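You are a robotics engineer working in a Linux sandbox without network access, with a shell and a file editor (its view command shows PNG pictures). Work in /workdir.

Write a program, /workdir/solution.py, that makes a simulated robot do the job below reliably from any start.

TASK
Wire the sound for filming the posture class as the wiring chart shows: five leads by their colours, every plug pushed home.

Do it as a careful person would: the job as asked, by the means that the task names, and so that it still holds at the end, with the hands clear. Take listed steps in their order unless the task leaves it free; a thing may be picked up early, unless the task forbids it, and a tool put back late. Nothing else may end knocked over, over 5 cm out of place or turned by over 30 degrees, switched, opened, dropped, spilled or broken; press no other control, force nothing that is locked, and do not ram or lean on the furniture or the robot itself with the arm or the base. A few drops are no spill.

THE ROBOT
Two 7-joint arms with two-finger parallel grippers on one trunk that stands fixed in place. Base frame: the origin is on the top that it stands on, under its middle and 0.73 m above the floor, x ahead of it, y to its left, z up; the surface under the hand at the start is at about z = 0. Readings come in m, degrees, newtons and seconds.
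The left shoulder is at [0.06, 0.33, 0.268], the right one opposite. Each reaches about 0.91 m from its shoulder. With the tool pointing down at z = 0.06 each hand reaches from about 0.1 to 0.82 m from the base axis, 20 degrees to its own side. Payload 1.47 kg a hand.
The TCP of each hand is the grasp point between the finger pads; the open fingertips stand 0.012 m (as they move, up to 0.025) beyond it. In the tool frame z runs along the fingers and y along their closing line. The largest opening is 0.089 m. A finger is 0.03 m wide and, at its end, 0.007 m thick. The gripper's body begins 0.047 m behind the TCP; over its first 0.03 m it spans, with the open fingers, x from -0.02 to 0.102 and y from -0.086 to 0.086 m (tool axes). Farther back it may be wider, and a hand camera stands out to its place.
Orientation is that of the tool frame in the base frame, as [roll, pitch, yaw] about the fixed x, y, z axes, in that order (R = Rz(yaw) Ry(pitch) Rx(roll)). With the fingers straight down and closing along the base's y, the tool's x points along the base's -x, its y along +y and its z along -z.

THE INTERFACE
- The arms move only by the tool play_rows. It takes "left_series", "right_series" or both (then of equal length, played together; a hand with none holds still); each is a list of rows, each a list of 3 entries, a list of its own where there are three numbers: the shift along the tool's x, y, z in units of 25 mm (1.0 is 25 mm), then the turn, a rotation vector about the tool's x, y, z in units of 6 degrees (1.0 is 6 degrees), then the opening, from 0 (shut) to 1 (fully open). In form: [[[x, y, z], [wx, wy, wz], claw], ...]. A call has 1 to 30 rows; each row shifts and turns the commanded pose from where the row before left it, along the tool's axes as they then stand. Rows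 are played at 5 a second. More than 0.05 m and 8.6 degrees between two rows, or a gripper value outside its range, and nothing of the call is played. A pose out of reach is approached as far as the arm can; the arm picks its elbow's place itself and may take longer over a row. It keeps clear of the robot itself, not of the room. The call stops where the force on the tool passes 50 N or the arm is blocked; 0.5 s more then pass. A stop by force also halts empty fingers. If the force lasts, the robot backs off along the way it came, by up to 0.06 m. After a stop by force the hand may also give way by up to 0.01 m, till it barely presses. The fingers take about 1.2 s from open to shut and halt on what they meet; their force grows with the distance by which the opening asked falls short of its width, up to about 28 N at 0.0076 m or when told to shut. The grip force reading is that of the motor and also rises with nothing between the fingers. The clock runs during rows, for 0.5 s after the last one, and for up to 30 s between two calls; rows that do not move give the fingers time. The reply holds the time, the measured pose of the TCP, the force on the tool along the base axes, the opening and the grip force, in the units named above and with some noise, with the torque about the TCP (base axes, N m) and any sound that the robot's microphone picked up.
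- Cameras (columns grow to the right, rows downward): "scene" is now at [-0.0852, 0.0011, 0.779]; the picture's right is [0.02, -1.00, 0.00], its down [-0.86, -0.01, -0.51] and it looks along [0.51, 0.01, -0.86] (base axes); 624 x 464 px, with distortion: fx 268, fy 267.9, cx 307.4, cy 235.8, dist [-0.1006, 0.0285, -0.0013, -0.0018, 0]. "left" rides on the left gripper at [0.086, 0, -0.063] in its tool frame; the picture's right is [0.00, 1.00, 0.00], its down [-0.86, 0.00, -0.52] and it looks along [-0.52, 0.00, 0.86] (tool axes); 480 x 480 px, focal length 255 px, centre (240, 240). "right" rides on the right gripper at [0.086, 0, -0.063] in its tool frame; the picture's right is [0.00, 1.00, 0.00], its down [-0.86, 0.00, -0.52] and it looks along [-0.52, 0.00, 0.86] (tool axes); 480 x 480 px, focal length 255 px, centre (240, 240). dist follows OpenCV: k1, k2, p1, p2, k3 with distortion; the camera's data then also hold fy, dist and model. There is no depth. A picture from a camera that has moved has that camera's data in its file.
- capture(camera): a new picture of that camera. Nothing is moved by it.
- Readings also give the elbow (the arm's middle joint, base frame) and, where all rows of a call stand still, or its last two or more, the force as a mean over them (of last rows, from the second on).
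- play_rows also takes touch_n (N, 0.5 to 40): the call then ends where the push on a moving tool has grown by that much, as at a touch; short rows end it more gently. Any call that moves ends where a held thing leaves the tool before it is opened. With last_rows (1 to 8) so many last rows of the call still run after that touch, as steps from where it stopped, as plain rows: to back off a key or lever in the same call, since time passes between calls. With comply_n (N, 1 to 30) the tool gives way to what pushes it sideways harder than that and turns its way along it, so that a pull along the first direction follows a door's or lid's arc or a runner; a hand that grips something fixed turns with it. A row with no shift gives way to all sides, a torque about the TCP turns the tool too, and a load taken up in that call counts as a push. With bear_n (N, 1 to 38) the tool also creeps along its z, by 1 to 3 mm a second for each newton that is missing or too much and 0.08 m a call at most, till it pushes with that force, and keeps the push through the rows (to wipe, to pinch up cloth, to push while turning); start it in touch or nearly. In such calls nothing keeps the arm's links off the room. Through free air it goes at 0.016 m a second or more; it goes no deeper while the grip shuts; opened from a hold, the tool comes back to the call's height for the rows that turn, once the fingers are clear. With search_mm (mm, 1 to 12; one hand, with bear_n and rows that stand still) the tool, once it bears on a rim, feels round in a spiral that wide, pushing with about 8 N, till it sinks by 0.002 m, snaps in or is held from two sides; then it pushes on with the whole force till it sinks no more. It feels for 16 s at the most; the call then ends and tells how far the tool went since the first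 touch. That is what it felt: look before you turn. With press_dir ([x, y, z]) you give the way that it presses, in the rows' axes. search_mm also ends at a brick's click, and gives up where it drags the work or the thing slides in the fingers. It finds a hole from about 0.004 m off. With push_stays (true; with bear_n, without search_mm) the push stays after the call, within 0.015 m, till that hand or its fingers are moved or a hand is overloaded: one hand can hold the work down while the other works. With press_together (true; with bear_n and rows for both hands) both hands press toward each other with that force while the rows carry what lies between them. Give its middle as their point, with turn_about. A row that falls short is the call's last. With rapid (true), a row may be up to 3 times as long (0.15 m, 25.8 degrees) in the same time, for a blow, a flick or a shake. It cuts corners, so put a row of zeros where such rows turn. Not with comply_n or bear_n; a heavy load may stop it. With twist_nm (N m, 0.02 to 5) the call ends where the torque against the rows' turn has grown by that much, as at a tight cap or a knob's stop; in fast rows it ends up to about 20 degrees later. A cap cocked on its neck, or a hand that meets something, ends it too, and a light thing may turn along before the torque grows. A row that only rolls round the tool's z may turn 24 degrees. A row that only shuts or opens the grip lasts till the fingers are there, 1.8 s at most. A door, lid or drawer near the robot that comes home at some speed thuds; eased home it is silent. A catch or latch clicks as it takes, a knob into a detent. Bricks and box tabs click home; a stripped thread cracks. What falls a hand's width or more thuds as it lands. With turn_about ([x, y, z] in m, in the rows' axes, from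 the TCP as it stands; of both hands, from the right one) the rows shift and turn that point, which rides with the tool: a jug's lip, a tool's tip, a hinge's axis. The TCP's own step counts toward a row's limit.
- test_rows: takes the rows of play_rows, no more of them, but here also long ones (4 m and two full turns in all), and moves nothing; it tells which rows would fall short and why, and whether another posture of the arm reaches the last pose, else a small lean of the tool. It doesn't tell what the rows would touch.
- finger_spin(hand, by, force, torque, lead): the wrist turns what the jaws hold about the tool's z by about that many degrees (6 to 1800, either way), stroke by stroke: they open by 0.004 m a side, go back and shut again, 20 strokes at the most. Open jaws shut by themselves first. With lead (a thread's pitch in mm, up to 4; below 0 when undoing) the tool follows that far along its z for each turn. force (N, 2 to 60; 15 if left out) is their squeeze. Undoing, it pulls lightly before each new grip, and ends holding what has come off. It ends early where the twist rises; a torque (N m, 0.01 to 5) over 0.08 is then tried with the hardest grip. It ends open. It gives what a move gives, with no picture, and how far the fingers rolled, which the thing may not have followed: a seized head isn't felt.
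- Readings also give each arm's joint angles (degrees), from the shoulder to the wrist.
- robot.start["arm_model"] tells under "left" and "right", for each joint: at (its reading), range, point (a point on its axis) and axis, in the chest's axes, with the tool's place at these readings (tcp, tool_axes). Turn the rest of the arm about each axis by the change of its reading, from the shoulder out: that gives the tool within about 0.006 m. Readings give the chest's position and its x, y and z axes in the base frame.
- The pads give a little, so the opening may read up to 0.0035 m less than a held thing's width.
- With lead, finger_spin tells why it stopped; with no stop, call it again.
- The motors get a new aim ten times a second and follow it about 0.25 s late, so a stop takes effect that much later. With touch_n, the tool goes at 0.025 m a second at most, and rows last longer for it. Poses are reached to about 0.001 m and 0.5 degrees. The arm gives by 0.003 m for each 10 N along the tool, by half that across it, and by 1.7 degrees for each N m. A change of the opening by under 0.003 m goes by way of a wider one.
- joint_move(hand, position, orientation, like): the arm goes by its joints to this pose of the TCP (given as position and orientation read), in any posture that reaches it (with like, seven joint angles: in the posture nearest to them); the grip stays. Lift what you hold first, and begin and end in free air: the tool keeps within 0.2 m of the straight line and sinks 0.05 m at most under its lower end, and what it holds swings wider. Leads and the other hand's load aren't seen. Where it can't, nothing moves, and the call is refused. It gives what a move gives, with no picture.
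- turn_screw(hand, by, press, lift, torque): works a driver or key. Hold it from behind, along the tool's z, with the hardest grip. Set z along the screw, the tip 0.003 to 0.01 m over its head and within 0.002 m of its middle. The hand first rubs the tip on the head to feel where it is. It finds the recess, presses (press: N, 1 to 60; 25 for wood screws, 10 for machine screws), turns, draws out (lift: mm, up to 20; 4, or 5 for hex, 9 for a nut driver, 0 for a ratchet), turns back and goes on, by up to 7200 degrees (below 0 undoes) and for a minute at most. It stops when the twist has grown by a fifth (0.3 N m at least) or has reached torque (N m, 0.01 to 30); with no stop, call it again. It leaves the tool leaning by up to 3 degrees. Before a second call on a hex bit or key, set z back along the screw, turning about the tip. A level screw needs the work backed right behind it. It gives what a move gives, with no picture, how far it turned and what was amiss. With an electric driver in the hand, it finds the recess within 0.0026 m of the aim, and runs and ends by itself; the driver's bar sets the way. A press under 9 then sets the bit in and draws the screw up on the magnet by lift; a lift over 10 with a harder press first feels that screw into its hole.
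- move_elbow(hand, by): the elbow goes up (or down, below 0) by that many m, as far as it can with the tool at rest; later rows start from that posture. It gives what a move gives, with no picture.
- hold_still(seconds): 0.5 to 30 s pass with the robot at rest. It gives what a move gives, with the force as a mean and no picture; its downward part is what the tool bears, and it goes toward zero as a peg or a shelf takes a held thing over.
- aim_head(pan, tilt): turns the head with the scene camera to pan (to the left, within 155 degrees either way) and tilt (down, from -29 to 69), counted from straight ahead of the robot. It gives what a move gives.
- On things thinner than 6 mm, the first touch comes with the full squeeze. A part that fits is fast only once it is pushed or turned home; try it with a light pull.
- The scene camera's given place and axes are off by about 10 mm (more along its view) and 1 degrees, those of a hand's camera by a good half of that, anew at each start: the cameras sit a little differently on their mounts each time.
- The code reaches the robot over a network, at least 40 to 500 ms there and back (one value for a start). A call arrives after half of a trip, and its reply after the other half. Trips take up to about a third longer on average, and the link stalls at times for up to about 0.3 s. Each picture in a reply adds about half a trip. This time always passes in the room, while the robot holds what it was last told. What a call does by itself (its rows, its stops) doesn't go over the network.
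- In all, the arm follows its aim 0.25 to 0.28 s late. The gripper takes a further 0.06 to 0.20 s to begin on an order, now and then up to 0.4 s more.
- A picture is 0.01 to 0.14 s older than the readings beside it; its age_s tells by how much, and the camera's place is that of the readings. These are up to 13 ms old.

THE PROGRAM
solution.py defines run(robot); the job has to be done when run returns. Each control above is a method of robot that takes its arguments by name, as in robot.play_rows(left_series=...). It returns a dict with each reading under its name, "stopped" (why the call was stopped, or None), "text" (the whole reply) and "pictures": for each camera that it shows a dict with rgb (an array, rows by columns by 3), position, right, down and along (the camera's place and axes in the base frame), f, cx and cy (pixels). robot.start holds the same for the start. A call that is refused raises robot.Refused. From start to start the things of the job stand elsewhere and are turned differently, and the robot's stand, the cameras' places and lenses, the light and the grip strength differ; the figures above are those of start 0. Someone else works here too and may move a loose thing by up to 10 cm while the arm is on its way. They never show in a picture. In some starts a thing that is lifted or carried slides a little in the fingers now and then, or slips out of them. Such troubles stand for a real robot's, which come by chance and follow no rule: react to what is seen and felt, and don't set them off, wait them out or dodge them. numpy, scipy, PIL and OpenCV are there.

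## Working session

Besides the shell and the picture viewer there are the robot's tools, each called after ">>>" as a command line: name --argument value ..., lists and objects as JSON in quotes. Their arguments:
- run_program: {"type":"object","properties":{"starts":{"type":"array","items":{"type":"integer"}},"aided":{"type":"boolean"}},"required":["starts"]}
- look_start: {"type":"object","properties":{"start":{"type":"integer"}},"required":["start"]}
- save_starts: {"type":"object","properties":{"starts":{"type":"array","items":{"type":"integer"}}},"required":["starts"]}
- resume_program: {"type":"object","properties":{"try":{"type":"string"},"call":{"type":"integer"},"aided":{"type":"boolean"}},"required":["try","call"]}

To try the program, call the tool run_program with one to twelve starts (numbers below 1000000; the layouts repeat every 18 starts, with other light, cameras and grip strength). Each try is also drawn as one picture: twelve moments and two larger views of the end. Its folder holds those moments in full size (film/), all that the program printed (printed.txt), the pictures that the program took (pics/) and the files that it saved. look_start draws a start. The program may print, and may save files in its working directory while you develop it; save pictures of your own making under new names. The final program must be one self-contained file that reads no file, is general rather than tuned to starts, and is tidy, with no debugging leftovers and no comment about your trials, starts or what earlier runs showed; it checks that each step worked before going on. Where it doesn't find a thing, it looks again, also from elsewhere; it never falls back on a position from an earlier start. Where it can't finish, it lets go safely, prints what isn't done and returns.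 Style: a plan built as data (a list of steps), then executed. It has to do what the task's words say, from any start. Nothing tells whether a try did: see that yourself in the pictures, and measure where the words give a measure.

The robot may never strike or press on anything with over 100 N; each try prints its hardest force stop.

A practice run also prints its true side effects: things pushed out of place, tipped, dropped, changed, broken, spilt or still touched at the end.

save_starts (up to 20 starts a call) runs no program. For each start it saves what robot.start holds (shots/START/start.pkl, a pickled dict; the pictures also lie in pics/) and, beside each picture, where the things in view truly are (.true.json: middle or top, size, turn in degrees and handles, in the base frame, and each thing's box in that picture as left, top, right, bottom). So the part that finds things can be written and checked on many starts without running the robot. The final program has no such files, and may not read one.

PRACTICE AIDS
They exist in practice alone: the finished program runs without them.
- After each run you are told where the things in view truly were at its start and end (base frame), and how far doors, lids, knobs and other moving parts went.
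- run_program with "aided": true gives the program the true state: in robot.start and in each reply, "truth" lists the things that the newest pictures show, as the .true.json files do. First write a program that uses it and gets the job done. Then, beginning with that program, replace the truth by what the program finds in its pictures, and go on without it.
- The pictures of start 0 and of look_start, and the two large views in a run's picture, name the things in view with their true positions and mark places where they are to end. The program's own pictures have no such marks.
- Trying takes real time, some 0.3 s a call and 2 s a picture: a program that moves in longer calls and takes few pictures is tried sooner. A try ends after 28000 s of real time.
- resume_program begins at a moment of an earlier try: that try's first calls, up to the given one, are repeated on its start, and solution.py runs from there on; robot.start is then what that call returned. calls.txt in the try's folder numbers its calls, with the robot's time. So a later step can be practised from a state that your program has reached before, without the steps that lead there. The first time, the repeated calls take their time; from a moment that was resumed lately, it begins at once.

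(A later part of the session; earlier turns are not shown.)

View /workdir/v/a.png

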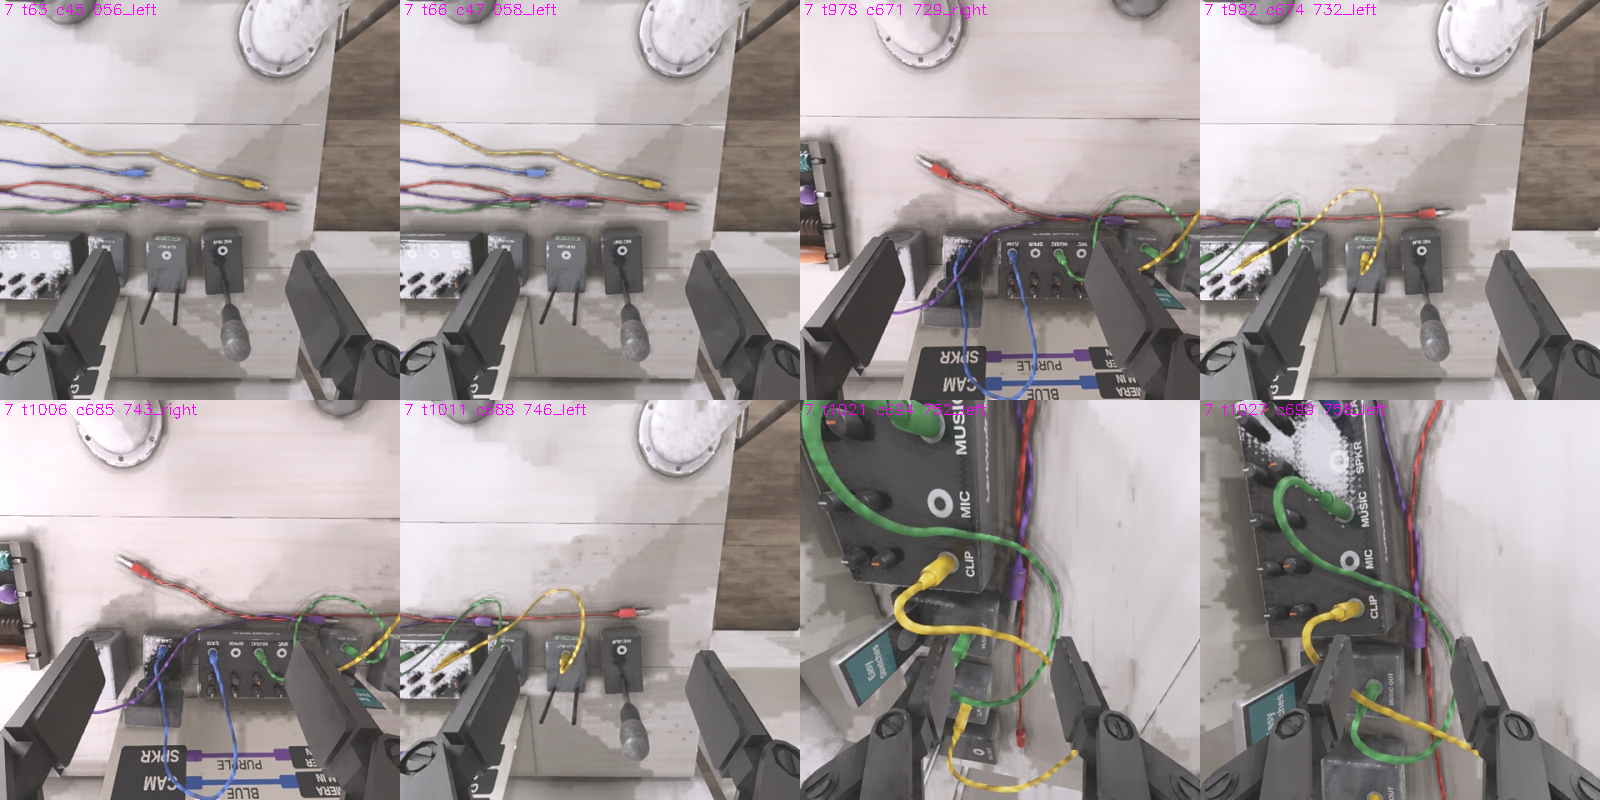

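```bash
cd /workdir && ls && wc src/*.py && cat build.py && cat src/p1.py
```

```text
__pycache__
build.py
dv.py
hover.txt
hv.py
kin.py
labels.pkl
lg.py
lib0.py
lint.py
log.txt
mt.py
off.py
pics
pv.py
replay.py
runs
sb.py
shots
solution.py
src
src_v2
src_v3
src_v3b
src_v4
start0
t1.py
t10.py
t11.py
t12.py
t13.py
t14.py
t15.py
t16.py
t17.py
t18.py
t19.py
t2.py
t20.py
t21.py
t22.py
t23.py
t24.py
t25.py
t26.py
t3.py
t4.py
t5.py
t6.py
t7.py
t8.py
t9.py
v
vu.py
    19    115   1417 src/dev.py
   510   2853  23059 src/p1.py
   209   1260  10729 src/p2.py
   164   1194   9544 src/p3.py
   793   4906  43887 src/p4.py
    21     95   1409 src/res.py
    86    228   5262 src/t_job.py
    40    145   2499 src/t_probe.py
    31     99   1481 src/t_survey.py
    19     58   1085 src/x_a.py
  1892  10953 100372 total
import sys,glob
parts=sorted(glob.glob('/workdir/src/p[0-9].py'))
s=''.join(open(p).read() for p in parts)
if 'final' in sys.argv: s=''.join(l for l in s.splitlines(True) if '#DEV' not in l)
else: s+='\n\n'+open('/workdir/src/dev.py').read()
for a in sys.argv[1:]:
    if a.endswith('.py'): s+='\n'+open(a).read()
open('/workdir/solution.py','w').write(s); compile(s,'s','exec'); print(s.count('\n'),'lines')
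"""Wires the sound for the posture class: five leads, each plug pushed home in its socket.

Each plug is taken from the table with a leaning hand, turned upright, lined up over its socket by
that hand's camera, felt into the hole with light taps and pushed until it snaps home.
Lengths are in metres and angles in degrees; a pose is a pair (position, rotation matrix).
"""
from contextlib import suppress
from dataclasses import dataclass, field
from itertools import combinations, islice, permutations, product

import cv2
import numpy as np
from PIL import Image, ImageDraw, ImageFont
from scipy import ndimage
from scipy.optimize import least_squares, linear_sum_assignment
from scipy.spatial.transform import Rotation

UP = np.array([0.0, 0.0, 1.0])
STILL = (np.zeros(3), np.zeros(3))
HANDS = ("left", "right")
FULL_GAP = 0.089
FINGER_END = 0.025
FINGER_HALF = 0.015
FINGER_THICK = 0.007
CAMERA_AT = np.array([0.086, 0.0, -0.063])
CAMERA_SLANT = 31.2
CARRY_HEIGHT = 0.165

BODY = 0.028
RELIEF = 0.010
CABLE_RADIUS = 0.0025
RING_RADIUS = 0.0083
HOLE_RADII = (0.0022, 0.0036)
LABEL_AHEAD = 0.0162


@dataclass(frozen=True)
class Lead:
    """A lead's colour, and the size of the plugs at its ends."""
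    colour: str
    hue: float
    saturation: float
    radius: float
    pin: float
    pin_radius: float


@dataclass(frozen=True)
class Panel:
    """What surrounds a socket: its height, its lettering's size, and blocks (from, to, half width, top) behind it."""
    top: float
    lettering: tuple
    blocks: tuple


RED = Lead("red", 3, 0.52, 0.0075, 0.030, 0.0032)
YELLOW = Lead("yellow", 51, 0.56, 0.006, 0.014, 0.0018)
GREEN = Lead("green", 124, 0.34, 0.006, 0.014, 0.0018)
BLUE = Lead("blue", 222, 0.44, 0.006, 0.014, 0.0018)
PURPLE = Lead("purple", 267, 0.35, 0.0075, 0.030, 0.0032)
LEADS = (RED, YELLOW, GREEN, BLUE, PURPLE)

MIXER_BLOCKS = ((-0.025, 0.086, 0.024, 0.049), (0.03, 0.086, 0.024, 0.06))
PANELS = {
    "MIC OUT": Panel(0.0427, (0.031, 0.0056), ((-0.025, 0.086, 0.035, 0.043), (0.025, 0.086, 0.025, 0.186))),
    "CLIP OUT": Panel(0.0388, (0.031, 0.005), ((-0.025, 0.076, 0.035, 0.039), (0.055, 0.076, 0.035, 0.116))),
    "MUSIC OUT": Panel(0.0327, (0.031, 0.0042), ((-0.025, 0.076, 0.031, 0.033), (0.04, 0.076, 0.031, 0.11))),
    "CAM IN": Panel(0.031, (0.029, 0.0058), ((-0.025, 0.086, 0.034, 0.031), (0.022, 0.086, 0.042, 0.115))),
    "SPKR IN": Panel(0.071, (0.031, 0.0056), ((-0.026, 0.076, 0.036, 0.071), (0.035, 0.076, 0.02, 0.082))),
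    "CLIP": Panel(0.0489, (0.019, 0.0058), MIXER_BLOCKS),
    "MIC": Panel(0.0489, (0.015, 0.0058), MIXER_BLOCKS),
    "MUSIC": Panel(0.0489, (0.0265, 0.0058), MIXER_BLOCKS),
    "SPKR": Panel(0.0489, (0.0225, 0.0058), MIXER_BLOCKS),
    "CAM": Panel(0.0489, (0.0185, 0.0058), MIXER_BLOCKS),
}


@dataclass
class Socket:
    label: str
    place: np.ndarray
    turn: float
    lead: Lead = None
    home: bool = False
    failed_approaches: list = field(default_factory=list)

    @property
    def on_mixer(self):
        return PANELS[self.label].blocks is MIXER_BLOCKS

    def device_boxes(self):
        return [(*(self.place + heading(self.turn) * (near + far) / 2)[:2], self.turn, (far - near) / 2, half_width, top)
                for near, far, half_width, top in PANELS[self.label].blocks]


@dataclass
class Plug:
    """The shoulder is the middle of the body's front face; the direction is that of the pin."""
    lead: Lead
    shoulder: np.ndarray
    direction: np.ndarray

    def at(self, along):
        return self.shoulder + np.multiply.outer(along, self.direction)

    def carried(self, before, after):
        """The plug, had it gone with a hand from one pose to another."""
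        R = after[1] @ before[1].T
        return Plug(self.lead, after[0] + R @ (self.shoulder - before[0]), R @ self.direction)


@dataclass
class Hold:
    """What a hand has taken: the plug as it lay, the hand's pose there, the fingers' gap, and the plug in the tool's axes."""
    plug: Plug
    pose: tuple
    gap: float
    held: Plug


class Setback(Exception):
    """A step did not work out; the message says what was seen or felt."""


class Refusal(Setback):
    """The robot would not carry out a call."""


# ---------------------------------------------------------------- geometry

def norm(v):
    return np.linalg.norm(v, axis=-1)


def unit(v):
    return v / norm(v)[..., None]


def dot(a, b):
    return np.sum(a * b, axis=-1)


def apply(R, v):
    return (R @ np.asarray(v, float)[..., None])[..., 0]


def inverse(R):
    return np.swapaxes(R, -1, -2)


def wrap(degrees):
    return (degrees + 180) % 360 - 180


def heading(azimuth):
    a = np.radians(azimuth)
    return np.stack([np.cos(a), np.sin(a), 0 * a], axis=-1)


def azimuth_of(v):
    return np.degrees(np.arctan2(v[..., 1], v[..., 0]))


def axis_rotation(axis, radians):
    a = np.asarray(radians, float)[..., None, None]
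    K = np.cross(np.eye(3), np.asarray(axis, float)[..., None, :])
    return np.eye(3) + np.sin(a) * K + (1 - np.cos(a)) * (K @ K)


def angle_about(axis, a, b):
    """The turn about the axis that brings a towards b, in radians."""
    return np.arctan2(dot(axis, np.cross(a, b)), dot(a, b) - dot(a, axis) * dot(b, axis))


def angles_for_dot(axis, a, b, value):
    """Both turns of a about the axis after which its product with b has that value."""
    fixed = dot(a, axis) * dot(b, axis)
    c, s = dot(a, b) - fixed, dot(b, np.cross(axis, a))
    with np.errstate(invalid="ignore", divide="ignore"):
        spread = np.arccos((value - fixed) / np.hypot(c, s))
    return np.stack([np.arctan2(s, c) + spread, np.arctan2(s, c) - spread])


def leaning(azimuth, lean):
    """A hand with its camera on the azimuth's side, the fingers leaning that way from straight down."""
    d, a = heading(azimuth), np.radians(lean)
    x, z = d * np.cos(a) + UP * np.sin(a), d * np.sin(a) - UP * np.cos(a)
    return np.stack([x, np.cross(z, x), z], axis=1)


def shifted(pose, by):
    return pose[0] + by, pose[1]


def box_distance(points, boxes):
    """Distance of each point to the nearest upright box (x, y, azimuth, half length, half width, top)."""
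    boxes = np.asarray(boxes, float)
    dx, dy = points[..., None, 0] - boxes[:, 0], points[..., None, 1] - boxes[:, 1]
    c, s = np.cos(np.radians(boxes[:, 2])), np.sin(np.radians(boxes[:, 2]))
    u = np.maximum(np.abs(dx * c + dy * s) - boxes[:, 3], 0)
    v = np.maximum(np.abs(dy * c - dx * s) - boxes[:, 4], 0)
    w = np.maximum(points[..., None, 2] - boxes[:, 5], 0)
    return np.sqrt((u * u + v * v + w * w).min(axis=-1))


# ---------------------------------------------------------------- the arms

def hand_balls(gap):
    """Balls (x, y, z, radius) in the tool frame that cover the gripper, its camera and the wrist."""
    balls = [(0.094, 0, -0.082, 0.022), (0.058, 0, -0.11, 0.016), (-0.04, 0, -0.105, 0.028),
             (0, 0, -0.068, 0.023), (0, 0, -0.165, 0.047), (0, 0, -0.205, 0.055), (0, 0, -0.247, 0.06)]
    for side in (-1, 1):
        pad = side * gap / 2
        balls += [(x, pad + side * 0.0035, 0.0215, 0.004) for x in (-0.0115, 0, 0.0115)]
        balls += [(x, pad + side * 0.006, z, 0.008) for x in (-0.008, 0.008) for z in (0.008, -0.008)]
        balls += [(x, pad + side * y, z, 0.009) for x in (-0.007, 0.007) for y, z in ((0.012, -0.022), (0.026, -0.037))]
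        balls += [(0, pad + side * 0.029, -0.056, 0.014)]
        balls += [(0, side * 0.029, z, r) for z, r in ((-0.068, 0.024), (-0.095, 0.029), (-0.125, 0.034))]
    return np.array(balls, float)


class Linkage:
    """Forward and inverse kinematics of one arm, from the model that the robot gives."""

    LINK_RADII = np.array([0.065, 0.065, 0.065, 0.08, 0.065, 0.06, 0.055, 0.05, 0.055])

    def __init__(self, model, chest):
        self.at = np.array(model["at"])
        self.low, self.high = np.array(model["range"]).T
        self.points = np.array(model["point"]) + chest
        self.axes = unit(np.array(model["axis"]))
        self.tcp = np.array(model["tcp"]) + chest
        self.tool = np.array(model["tool_axes"]).T
        self.shoulder = self.points[0]

    def frames(self, q):
        turns = np.radians(q - self.at)
        R, p, frames = np.eye(3), np.zeros(3), []
        for j, (axis, point) in enumerate(zip(self.axes, self.points)):
            step = axis_rotation(axis, turns[..., j])
            p, R = p + apply(R, point - apply(step, point)), R @ step
            frames.append((p, R))
        return frames

    def pose(self, q):
        p, R = self.frames(q)[6]
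        return p + apply(R, self.tcp), R @ self.tool

    def balls(self, q, gap):
        """Centres and radii of balls over the links (first) and the hand, for postures q."""
        frames = self.frames(q)
        upper, elbow, wrist = (frames[j][0] + apply(frames[j][1], self.points[j]) for j in (2, 3, 4))
        forearm = apply(frames[4][1], self.axes[4])
        forearm = forearm * np.sign(dot(forearm, elbow - wrist))[..., None]
        links = [self.shoulder + (upper - self.shoulder) * part for part in (0.35, 0.7, 1.0)] + [elbow]
        links += [wrist + forearm * back for back in (0.3, 0.22, 0.15, 0.075, 0.0)]
        hand = hand_balls(gap)
        p, R = frames[6]
        on_hand = p[..., None, :] + (self.tcp + hand[:, :3] @ self.tool.T) @ inverse(R)
        return np.concatenate([np.stack(links, axis=-2), on_hand], axis=-2), np.r_[self.LINK_RADII, hand[:, 3]]

    def base_balls(self, q):
        """Centres and radii of balls over the column and the shoulder, which bulges to one side."""
        (_, swivel), _, (p, R) = self.frames(q)[:3]
        bulge = self.shoulder - np.sign(self.shoulder[1]) * 0.06 * apply(swivel, self.axes[1])
        upper = unit(p + apply(R, self.points[2]) - self.shoulder)
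        column = [self.shoulder * [1, 1, part] + 0 * bulge for part in (0.15, 0.45, 0.75, 1.0)]
        return np.stack(column + [bulge, bulge + 0.1 * upper], axis=-2), np.array([0.07, 0.075, 0.08, 0.08, 0.08, 0.07])

    def postures(self, pose):
        """The postures that reach the pose, solved in closed form for each angle of the last joint."""
        a, elbow, wrist = self.axes, self.points[3], self.points[4]
        t7 = np.radians(np.arange(self.low[6], self.high[6], 3.0) - self.at[6])
        whole = pose[1] @ self.tool.T
        G = whole @ axis_rotation(a[6], -t7)
        reach = pose[0] + whole @ (self.points[6] - self.tcp) + apply(G, wrist - self.points[6]) - self.shoulder
        fore, upper = wrist - elbow, self.shoulder - elbow
        t4 = angles_for_dot(a[3], fore, upper, (fore @ fore + upper @ upper - dot(reach, reach)) / 2)
        R4 = axis_rotation(a[3], t4)
        aim = axis_rotation(unit(unit(apply(R4, fore) - upper) + unit(reach)), np.pi)
        swivel = angles_for_dot(unit(reach), apply(aim @ R4, a[4]), apply(G, a[5]), 0.0)
        R3 = axis_rotation(unit(reach), swivel) @ aim
        rest = inverse(R3 @ R4) @ G
        t5 = angle_about(a[4], a[5], apply(rest, a[5]))
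        t6 = -angle_about(a[5], a[4], apply(inverse(rest), a[4]))
        t2 = angles_for_dot(a[1], a[2], a[0], dot(apply(R3, a[2]), a[0]))
        R2 = axis_rotation(a[1], t2)
        t1 = angle_about(a[0], apply(R2, a[2]), apply(R3, a[2]))
        t3 = angle_about(a[2], a[1], apply(inverse(axis_rotation(a[0], t1) @ R2) @ R3, a[1]))
        q = np.degrees(np.stack(np.broadcast_arrays(t1, t2, t3, t4, t5, t6, t7), axis=-1)).reshape(-1, 7)
        middle = (self.low + self.high) / 2
        q = wrap(q + self.at - middle) + middle
        usable = np.all((q > self.low + 6) & (q < self.high - 6), axis=1)
        return q[usable & (q[:, 5] > 10) & (np.abs(q[:, [0, 2, 4]]).max(axis=1) < 140)]

    def strain(self, q):
        """How awkward a posture is: twisted, or near the end of a joint."""
        margin = np.minimum(q - self.low, self.high - q)
        twist = (q[..., 2] / 60) ** 2 + (q[..., 4] / 80) ** 2 + (q[..., 1] / 90) ** 2
        return twist + 6 * np.exp(-margin / 12).sum(axis=-1) + 6 * np.exp(-np.abs(q[..., 5]) / 15)


class Arm:
    """One arm with its gripper and camera; long moves are planned by joints, short ones are straight."""

    TRUNK = [(-0.02, 0, 0, 0.03, 0.03, 0.9), (0.0, 0, 0, 0.09, 0.03, 0.13), (0.02, 0, 0, 0.05, 0.05, 0.07)]
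    PARKED = np.array([-65.0, -20, 0, 125, 0, 76, 0])

    def __init__(self, cell, name):
        start = cell.robot.start
        self.cell, self.name, self.side = cell, name, 1 if name == "left" else -1
        self.linkage = Linkage(start["arm_model"][name], UP * start["chest position"][2])
        self.opening = min(self.gap, FULL_GAP)
        self.mount, self.white = np.zeros(6), np.ones(3)
        self.holding = None

    def reading(self, what):
        return np.array(self.cell.reading[f"{self.name}_{what}"])

    @property
    def pose(self):
        return self.reading("position"), Rotation.from_euler("xyz", self.reading("orientation"), degrees=True).as_matrix()

    @property
    def joints(self):
        return self.reading("joint angles")

    @property
    def gap(self):
        return float(self.reading("finger_gap"))

    @property
    def other(self):
        return self.cell.arms[HANDS[self.side > 0]]

    def clearance(self, q, gap=None, other_at=None):
        """For postures q: the room left to the things on the table, and to the robot itself."""
        centres, radii = self.linkage.balls(q, self.gap if gap is None else gap)
        links = len(Linkage.LINK_RADII)
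        spare = np.where(np.arange(len(radii)) < links, 0.03, 0.0)
        things = box_distance(centres, self.cell.obstacles()) - radii - spare
        big = radii > 0.02
        things[..., big] = np.minimum(things, centres[..., 2] - radii - spare)[..., big]
        trunk = box_distance(centres, self.TRUNK) - radii
        base, base_radii = self.linkage.base_balls(q)
        own = norm(centres[..., links - 2:, None, :] - base[..., None, :, :]) - radii[links - 2:, None] - base_radii - 0.012
        other_at = self.other.joints if other_at is None else other_at
        theirs, their_radii = (np.concatenate(parts) for parts in zip(self.other.linkage.balls(other_at, self.other.gap),
                                                                      self.other.linkage.base_balls(other_at)))
        mine, coarse = radii > 0.0075, their_radii > 0.0085
        apart = norm(centres[..., mine, None, :] - theirs[coarse]) - radii[mine, None] - their_radii[coarse] - 0.025
        return things.min(axis=-1), np.minimum.reduce([trunk.min(axis=-1), own.min(axis=(-1, -2)), apart.min(axis=(-1, -2))])

    def options(self, pose, margin=0.02, **setting):
        """The clear postures at a pose, with their costs."""
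        q = self.linkage.postures(pose)
        if not len(q):
            return q, np.zeros(0)
        q = q[np.argsort(self.linkage.strain(q))][:120][::1 + (len(q) > 60)]
        things, robot = self.clearance(q, **setting)
        clear = (things > margin) & (robot > 0.005)
        return q[clear], (self.linkage.strain(q) + 3 * np.exp(-np.maximum(robot, 0) / 0.025))[clear]

    def line_is_clear(self, a, b, held=None, **setting):
        """Whether a straight line of the joints is free; with a plug in the hand it must also be easy on the lead."""
        q = a + (b - a) * np.linspace(0, 1, int(np.abs(b - a).max() / 3) + 3)[:, None]
        p, _ = self.linkage.pose(q)
        if p[:, 2].min() < min(p[0, 2], p[-1, 2], 0.2) - 0.045 or self.cell.among_leads(p[1:-1], p[[0, -1], 0].max()).any():
            return False
        if held is not None and not self.carries_gently(q, held):
            return False
        return all(room.min() > min(enough, room[0] - 0.002, room[-1] - 0.002)
                   for room, enough in zip(self.clearance(q, **setting), (0.02, 0.003)))

    def carries_gently(self, q, held):
        """Whether the plug keeps near its direct way and within its lead's reach, without twirling or hitting things."""
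        p, R = self.linkage.pose(q)
        grip, tip = p + apply(R, held.at(-BODY)), p + apply(R, held.at(held.lead.pin))
        chord = grip[0] + (grip[-1] - grip[0]) * np.linspace(0, 1, 15)[:, None]
        twirl = np.degrees(Rotation.from_matrix(inverse(R[:-1]) @ R[1:]).magnitude().sum())
        room = np.minimum(box_distance(tip, self.cell.obstacles()), tip[:, 2])
        spans = [norm(grip - anchor) for anchor in self.cell.anchors(held.lead)]
        return (norm(grip[:, None] - chord).min(axis=1).max() < 0.09 and twirl < 200
                and room.min() > min(0.03, room[0] - 0.004, room[-1] - 0.004)
                and all(span.max() < max(span[0], span[-1], 0.26) + 0.015 for span in spans))

    def joint_move(self, q):
        p, R = self.linkage.pose(q)
        reply = self.cell.call("joint_move", hand=self.name, position=p.tolist(), like=q.tolist(),
                               orientation=Rotation.from_matrix(R).as_euler("xyz", degrees=True).tolist())
        if reply["stopped"]:
            raise Setback(f"the {self.name} arm was stopped on its way: {reply['stopped']}")
        if self.holding and norm(self.reading("force")) > 4.5:
            raise Setback(f"the {self.holding.plug.lead.colour} lead is caught on something")

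    def swing(self, q):
        """Goes to a posture in a straight line of the joints, in stretches short enough to stay on it."""
        count = int(np.max(np.abs(q - self.joints) / ([65] * 6 + [150]))) + 1
        for goal in np.linspace(self.joints, q, count + 1)[1:]:
            try:
                self.joint_move(goal)
            except Refusal:
                for nearer in np.linspace(self.joints, goal, 4)[1:]:
                    self.joint_move(nearer)
                log("split helped")  #DEV

    def ways(self, goals):
        """Clear ways from the present posture to any of the goals: first the direct ones, then detours."""
        held = self.holding and self.holding.held
        for i, goal in enumerate(goals):
            if self.line_is_clear(self.joints, goal, held):
                yield i, [goal]
        chance = np.random.default_rng(0)
        for spread, (i, goal) in product((12, 25, 45, 30), enumerate(goals[:3])):
            now = self.joints
            vias = now + (goal - now) * chance.uniform(0.1, 0.9, (150, 1)) + chance.normal(0, spread, (150, 7))
            vias = np.clip(vias, self.linkage.low + 10, self.linkage.high - 10)
            (things, robot), places = self.clearance(vias), self.linkage.pose(vias)[0]
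            usable = (things > 0.04) & (robot > 0.015) & (vias[:, 5] > 15) & (places[:, 2] > 0.1) & ~self.cell.among_leads(places)
            if held:
                start, end = (self.linkage.pose(q)[0] for q in (now, goal))
                usable &= norm(places - start) + norm(places - end) < norm(end - start) + 0.1
            vias = vias[usable]
            vias = vias[np.argsort(norm(vias - now) + norm(vias - goal))][:24]
            firsts, lasts = [], []
            for via in vias:
                first, last = self.line_is_clear(now, via, held), self.line_is_clear(via, goal, held)
                firsts, lasts = firsts + [via] * first, lasts + [via] * last
                if first and last and self.line_is_clear(self.joints, via, held):
                    yield i, [via, goal]
            for first, last in product(firsts[:5], lasts[:5]):
                if not held and self.line_is_clear(first, last) and self.line_is_clear(self.joints, first):
                    yield i, [first, last, goal]

    def travel(self, goals):
        """Goes through free air to one of these postures, the earlier ones preferred; gives its number."""
        for i, way in islice(self.ways(goals), 8):
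            try:
                for q in way:
                    self.swing(q)
                return i
            except Refusal:
                continue
        raise Setback(f"the {self.name} arm has no clear way")

    def go(self, pose):
        q, costs = self.options(pose)
        self.travel(q[np.argsort(costs + norm(q - self.joints) / 150)][:30:4])

    def routes(self, stops, **setting):
        """Smooth chains of postures through stops of (pose, margin), with their costs: one for each last posture."""
        chains, total = np.zeros((1, 0, 7)), np.zeros(1)
        for pose, margin in stops:
            q, costs = self.options(pose, margin, **setting)
            step = q[:, None] - chains[:, -1] if chains.size else np.zeros((len(q), 1, 7))
            sums = total + np.where(np.abs(step).max(axis=-1, initial=0) < 40, dot(step, step) / 60 ** 2, np.inf)
            reached = np.isfinite(sums).any(axis=1)
            if not reached.any():
                return np.zeros((0, len(stops), 7)), np.zeros(0)
            chains = np.concatenate([chains[sums.argmin(axis=1)], q[:, None]], axis=1)[reached]
            total = (sums.min(axis=1) + costs / len(stops))[reached]
        return chains, total

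    def play(self, rows, **limits):
        """Plays rows of (shift, turn) in the tool's axes; tells whether something stopped them."""
        series = [[(np.asarray(shift) / 0.025).tolist(), (np.asarray(turn) / 6).tolist(), self.opening / FULL_GAP]
                  for shift, turn in rows]
        return bool(self.cell.call("play_rows", **{f"{self.name}_series": series}, **limits)["stopped"])

    def slide(self, pose, step=0.02, rest=0, **limits):
        """Moves straight to a pose nearby and rests there for some rows; tells whether something stopped the hand."""
        p, R = self.pose
        turn = Rotation.from_matrix(R.T @ pose[1]).as_rotvec(degrees=True)
        count = int(np.clip(np.ceil(max(norm(pose[0] - p) / step, norm(turn) / 5)), 1, 30 - rest))
        along = [R @ Rotation.from_rotvec(turn * i / count, degrees=True).as_matrix() for i in range(count)]
        return self.play([(Ri.T @ (pose[0] - p) / count, turn / count) for Ri in along] + [STILL] * rest, **limits)

    def set_gap(self, gap):
        if gap != self.opening:
            self.opening = gap
            self.play([STILL])

    def check_hold(self):
        if self.holding and self.gap < 0.75 * self.holding.gap:
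            raise Setback(f"the {self.holding.plug.lead.colour} plug has slipped from the pads")

    def let_go(self, gap):
        self.holding = None
        self.set_gap(gap)

    def look(self):
        return View(self.cell.call("capture", camera=self.name)["pictures"][self.name], self)

    def rise(self, height):
        p, R = self.pose
        if p[2] < height - 0.005:
            self.slide((p + UP * (height - p[2]), R))

    def park(self):
        """Takes the arm up and out to its own side, away from the other's work."""
        if np.abs(self.joints[:6] - self.PARKED[:6]).max() > 8:
            self.travel([np.r_[self.PARKED[:6], np.clip(self.joints[6], -160, 160)]])


def camera_pose(place, azimuth, tilt):
    """The hand's pose with its camera at that place, looking towards the azimuth, tilted from straight down."""
    R = leaning(azimuth + 180, CAMERA_SLANT - tilt)
    return np.asarray(place, float) - R @ CAMERA_AT, R
```

```bash
cd /workdir && cat src/p3.py
```

```text
# ---------------------------------------------------------------- plugs

def match_plug(view, tint, lead, spot, normal, directions):
    """The plug near the spot, square to the normal and in one of the directions, that best suits the colour."""
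    r = lead.radius
    t, u = np.meshgrid(np.arange(0.012, -0.0461, -0.001), np.abs(np.arange(-0.016, 0.0161, 0.001)), indexing="ij")
    inside = [(t < -0.001) & (t > -BODY / 2) & (u < r - 0.001), (t < -BODY / 2) & (t > -BODY) & (u < r - 0.001),
              (t < -BODY - 0.003) & (u < 0.002)]
    outside = [(t > 0.003) & (u < r), (t < 0) & (t > -BODY) & (u > r + 0.003), (t < -BODY - 0.006) & (u > 0.0055) & (u < r + 0.004)]
    pattern = sum(sign * zone / zone.sum() for sign, zones in ((1, inside), (-1, outside)) for zone in zones) / 3
    best = -np.inf, None
    for direction in directions:
        grid = sheet(spot, direction, np.cross(normal, direction), 0.046, 0.026, 0.001)
        _, score, _, (j, i) = cv2.minMaxLoc(cv2.matchTemplate(view.sample(tint, grid), pattern.astype(np.float32), cv2.TM_CCORR))
        if score > best[0]:
            best = score, Plug(lead, grid[i + 12, j + 16], direction)
    return best


def lying_plugs(view, lead):
    """Plugs of the lead that seem to lie on the table in this picture, as (score, plug)."""
    tint, unhidden = view.tint(lead), view.unhidden()
    table = level_grid(np.array([0.24, 0, lead.radius]), 0.36, 0.64, 0.002)
    steep = norm((table - view.place)[..., :2]) < 1.2 * view.place[2]
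    plump = cv2.GaussianBlur(view.sample(tint, table), (0, 0), lead.radius / 0.003) * steep
    found = []
    for row, column, _ in peaks(plump, 0.55, 9)[:30]:
        score, plug = match_plug(view, tint, lead, grid_point(table, row, column), UP, heading(np.arange(0, 360, 10.0)))
        if score > 0.6 and view.sample(unhidden, plug.at(np.linspace(-0.04, 0.008, 7))[None]).min() > 0.5:
            found.append((score, plug))
    return found


def outline_distance(view, pixels, plug, stretch, radius):
    """How far each pixel lies outside the picture of a stretch of the plug's axis, thickened to a cylinder."""
    ends = plug.at(np.array(stretch))
    across = unit(np.cross(plug.direction, ends[0] - view.place))
    circle = np.radians(np.arange(0, 360, 7.5))[:, None]
    rim = radius * (np.cos(circle) * across + np.sin(circle) * np.cross(plug.direction, across))
    outline = view.project(ends[:, None] + rim).reshape(-1, 2)
    (x0, y0), (x1, y1) = view.project(ends[0] + rim[0]), view.project(ends[1] + rim[0])
    (x2, y2), (x3, y3) = view.project(ends[0] - rim[0]), view.project(ends[1] - rim[0])
    sides = np.array([np.arctan2(x1 - x0, y0 - y1), np.arctan2(x3 - x2, y2 - y3)])
    angles = np.r_[sides, sides + np.pi, sides.mean() + circle[::2, 0]]
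    normals = np.stack([np.cos(angles), np.sin(angles)])
    return (pixels @ normals - (outline @ normals).max(axis=0)).max(axis=1)


def fit_plug(guess, views, leeway):
    """Fits the plug's outline to its colour in the pictures; gives the plug and how much of the colour is amiss.

    The leeway says how freely the fit may leave the guess: along, sideways, upwards, in yaw and in pitch.
    """
    lead, plug = guess.lead, guess
    side = unit(np.cross(UP, guess.direction))
    axes = np.stack([guess.direction, side, np.cross(guess.direction, side)], axis=1)

    def moved(x):
        return Plug(lead, guess.shoulder + axes @ x[:3], unit(axes @ np.r_[1, x[3:5]]))

    def patch(view, reach):
        corners = view.project(plug.at(np.array([-BODY - RELIEF, 0])))
        scale = view.focal / norm(plug.shoulder - view.place)
        border = 1.5 * scale * (lead.radius + reach)
        low, high = np.clip([corners.min(axis=0) - border, corners.max(axis=0) + border], 0, len(view.rgb) - 1).astype(int)
        pixels = np.mgrid[low[0]:high[0] + 1, low[1]:high[1] + 1].reshape(2, -1).T
        columns, rows = pixels.T
        others = sum(view.tint(other)[rows, columns] for other in LEADS if other != lead)
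        use = (view.unhidden()[rows, columns] > 0) & (others < 0.25)
        use &= outline_distance(view, pixels, plug, (-BODY, 0), lead.radius) < scale * reach + 1
        if dot(view.place - plug.shoulder, plug.direction) > 0:
            use &= outline_distance(view, pixels, plug, (0, lead.pin), lead.radius / 3) > 1.5
        return view, pixels[use], view.tint(lead)[rows, columns][use]

    def misses(x, softness):
        trial, errors = moved(x), []
        for (view, pixels, tint), swell in zip(patches, x[5:]):
            outside = np.minimum(outline_distance(view, pixels, trial, (-BODY, 0), lead.radius),
                                 outline_distance(view, pixels, trial, (-BODY - RELIEF, -BODY), lead.radius * 0.55))
            errors.append(0.5 - 0.5 * np.tanh((outside - swell * 1000) / softness) - tint)
        return np.concatenate(errors + [x[:5] / leeway, x[5:] * 2000])

    x = np.zeros(5 + len(views))
    for reach, softness in ((0.006, 2.5), (0.003, 1.2)):
        patches = [patch(view, reach) for view in views]
        if min(len(pixels) for _, pixels, _ in patches) < 60:
            return guess, 1.0
        fit = least_squares(misses, x, args=(softness,), x_scale=[0.001] * 3 + [0.05] * 2 + [0.001] * len(views), max_nfev=12)
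        x, plug = fit.x, moved(fit.x)
    return plug, float(np.mean(fit.fun ** 2))


def held_plug(view, guess):
    """The plug between the pads, from its outline in the holding hand's picture; None if it does not show there.

    The picture tells its place along its axis and across the pads, but not how deep it sits between them.
    """
    lead, side, step = guess.lead, view.hand_pose[1][:, 1], 0.0002
    along, across = np.arange(-0.044, 0.044, step), np.arange(-0.013, 0.013, step)
    bulge = np.sqrt(np.maximum(lead.radius ** 2 - across ** 2, 0))[:, None] * np.cross(side, guess.direction)
    flat = guess.at(along)[:, None] + across[:, None] * side
    shades = np.sqrt(view.rgb.astype(np.float32))

    def rise(profile, reach):
        return ndimage.convolve1d(profile, np.r_[np.ones(reach), 0, -np.ones(reach)] / reach, axis=0)

    face = (flat + bulge)[:, np.abs(across) < 0.8 * lead.radius]
    fading = -rise(np.quantile(view.sample(view.tint(lead), face), 0.5, axis=1), 20) * (np.abs(along) < 0.014)
    if fading.max() < 0.25:
        return None
    sharp = np.median(norm(rise(view.sample(shades, face), 4)), axis=1)
    shoulder = along[np.argmax(sharp * np.exp(-((along - along[fading.argmax()] + 0.0005) / 0.003) ** 2))]
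    edges = np.sqrt(norm(ndimage.gaussian_filter(view.sample(shades, flat), (8, 1.5, 0), order=(0, 1, 0))))
    ahead = np.r_[np.arange(-0.026, -0.001, 0.001), np.arange(0.002, lead.pin - 0.003, 0.001)]
    half = np.where(ahead < 0, lead.radius, lead.pin_radius)
    offset, slope = (grid.reshape(-1, 1) for grid in np.meshgrid(np.arange(-0.0025, 0.0026, 0.0001), np.arange(-0.08, 0.081, 0.01)))
    scores = -3 * slope[:, 0] ** 2
    for sign in (-1, 1):
        places = np.broadcast_arrays((shoulder + ahead - along[0]) / step, (offset + slope * ahead + sign * half - across[0]) / step)
        scores = scores + ndimage.map_coordinates(edges, places, order=1).mean(axis=1)
    best = scores.argmax()
    return Plug(lead, guess.at(shoulder) + side * offset[best], unit(guess.direction + side * slope[best]))


def covered(views, points, plug=None, leads=LEADS):
    """For table points: how surely a cable lies there in every picture that shows them, the plug itself aside."""
    result = np.full(points.shape[:-1], np.inf)
    for view in views:
        colour = sum(view.sample(view.tint(lead), points) for lead in leads)
        if plug is not None:
            pixels = view.project(points).reshape(-1, 2)
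            own = np.minimum(outline_distance(view, pixels, plug, (-BODY, 0), plug.lead.radius + 0.002),
                             outline_distance(view, pixels, plug, (-BODY - RELIEF, -BODY), 0.0055))
            colour = colour - (own < 0.5).reshape(colour.shape) * view.sample(view.tint(plug.lead), points)
        result = np.where(view.sample(view.unhidden(), points) > 0.5, np.minimum(result, colour), result)
    return np.where(np.isfinite(result), np.clip(2.5 * result - 0.5, 0, 1), 0.0)


def cable_behind(views, plug):
    """Follows the cable over the table from the back of its plug; gives points 1 cm apart, each with its azimuth."""
    point, azimuth, bends = np.r_[plug.at(-BODY - RELIEF)[:2], CABLE_RADIUS], azimuth_of(plug.direction), np.arange(-30, 31, 3.0)
    for _ in range(22):
        rays = point - heading(azimuth + bends)[:, None] * np.linspace(0.003, 0.021, 10)[:, None]
        support = covered(views, rays, leads=[plug.lead]).mean(axis=1)
        if support.max() < 0.4:
            return
        azimuth += np.average(bends, weights=support ** 6)
        point = point - heading(azimuth) * 0.01
        yield point, azimuth


def overlaid(views, lead):
    """How much each other lead lies on top of this one: its colour where the lead's own has a short gap."""
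    totals = dict.fromkeys(LEADS, 0.0)
    table = level_grid(np.array([0.24, 0, 0.004]), 0.2, 0.46, 0.001)
    for view in views:
        own = (view.sample(view.tint(lead), table) > 0.3).astype(np.uint8)
        gaps = cv2.morphologyEx(own, cv2.MORPH_CLOSE, np.ones((3, 31), np.uint8)) - own
        gaps = gaps * view.sample(view.unhidden(), table)
        for other in LEADS:
            totals[other] += (view.sample(view.tint(other), table) * gaps).sum() * (other != lead) / len(views)
    return totals
```

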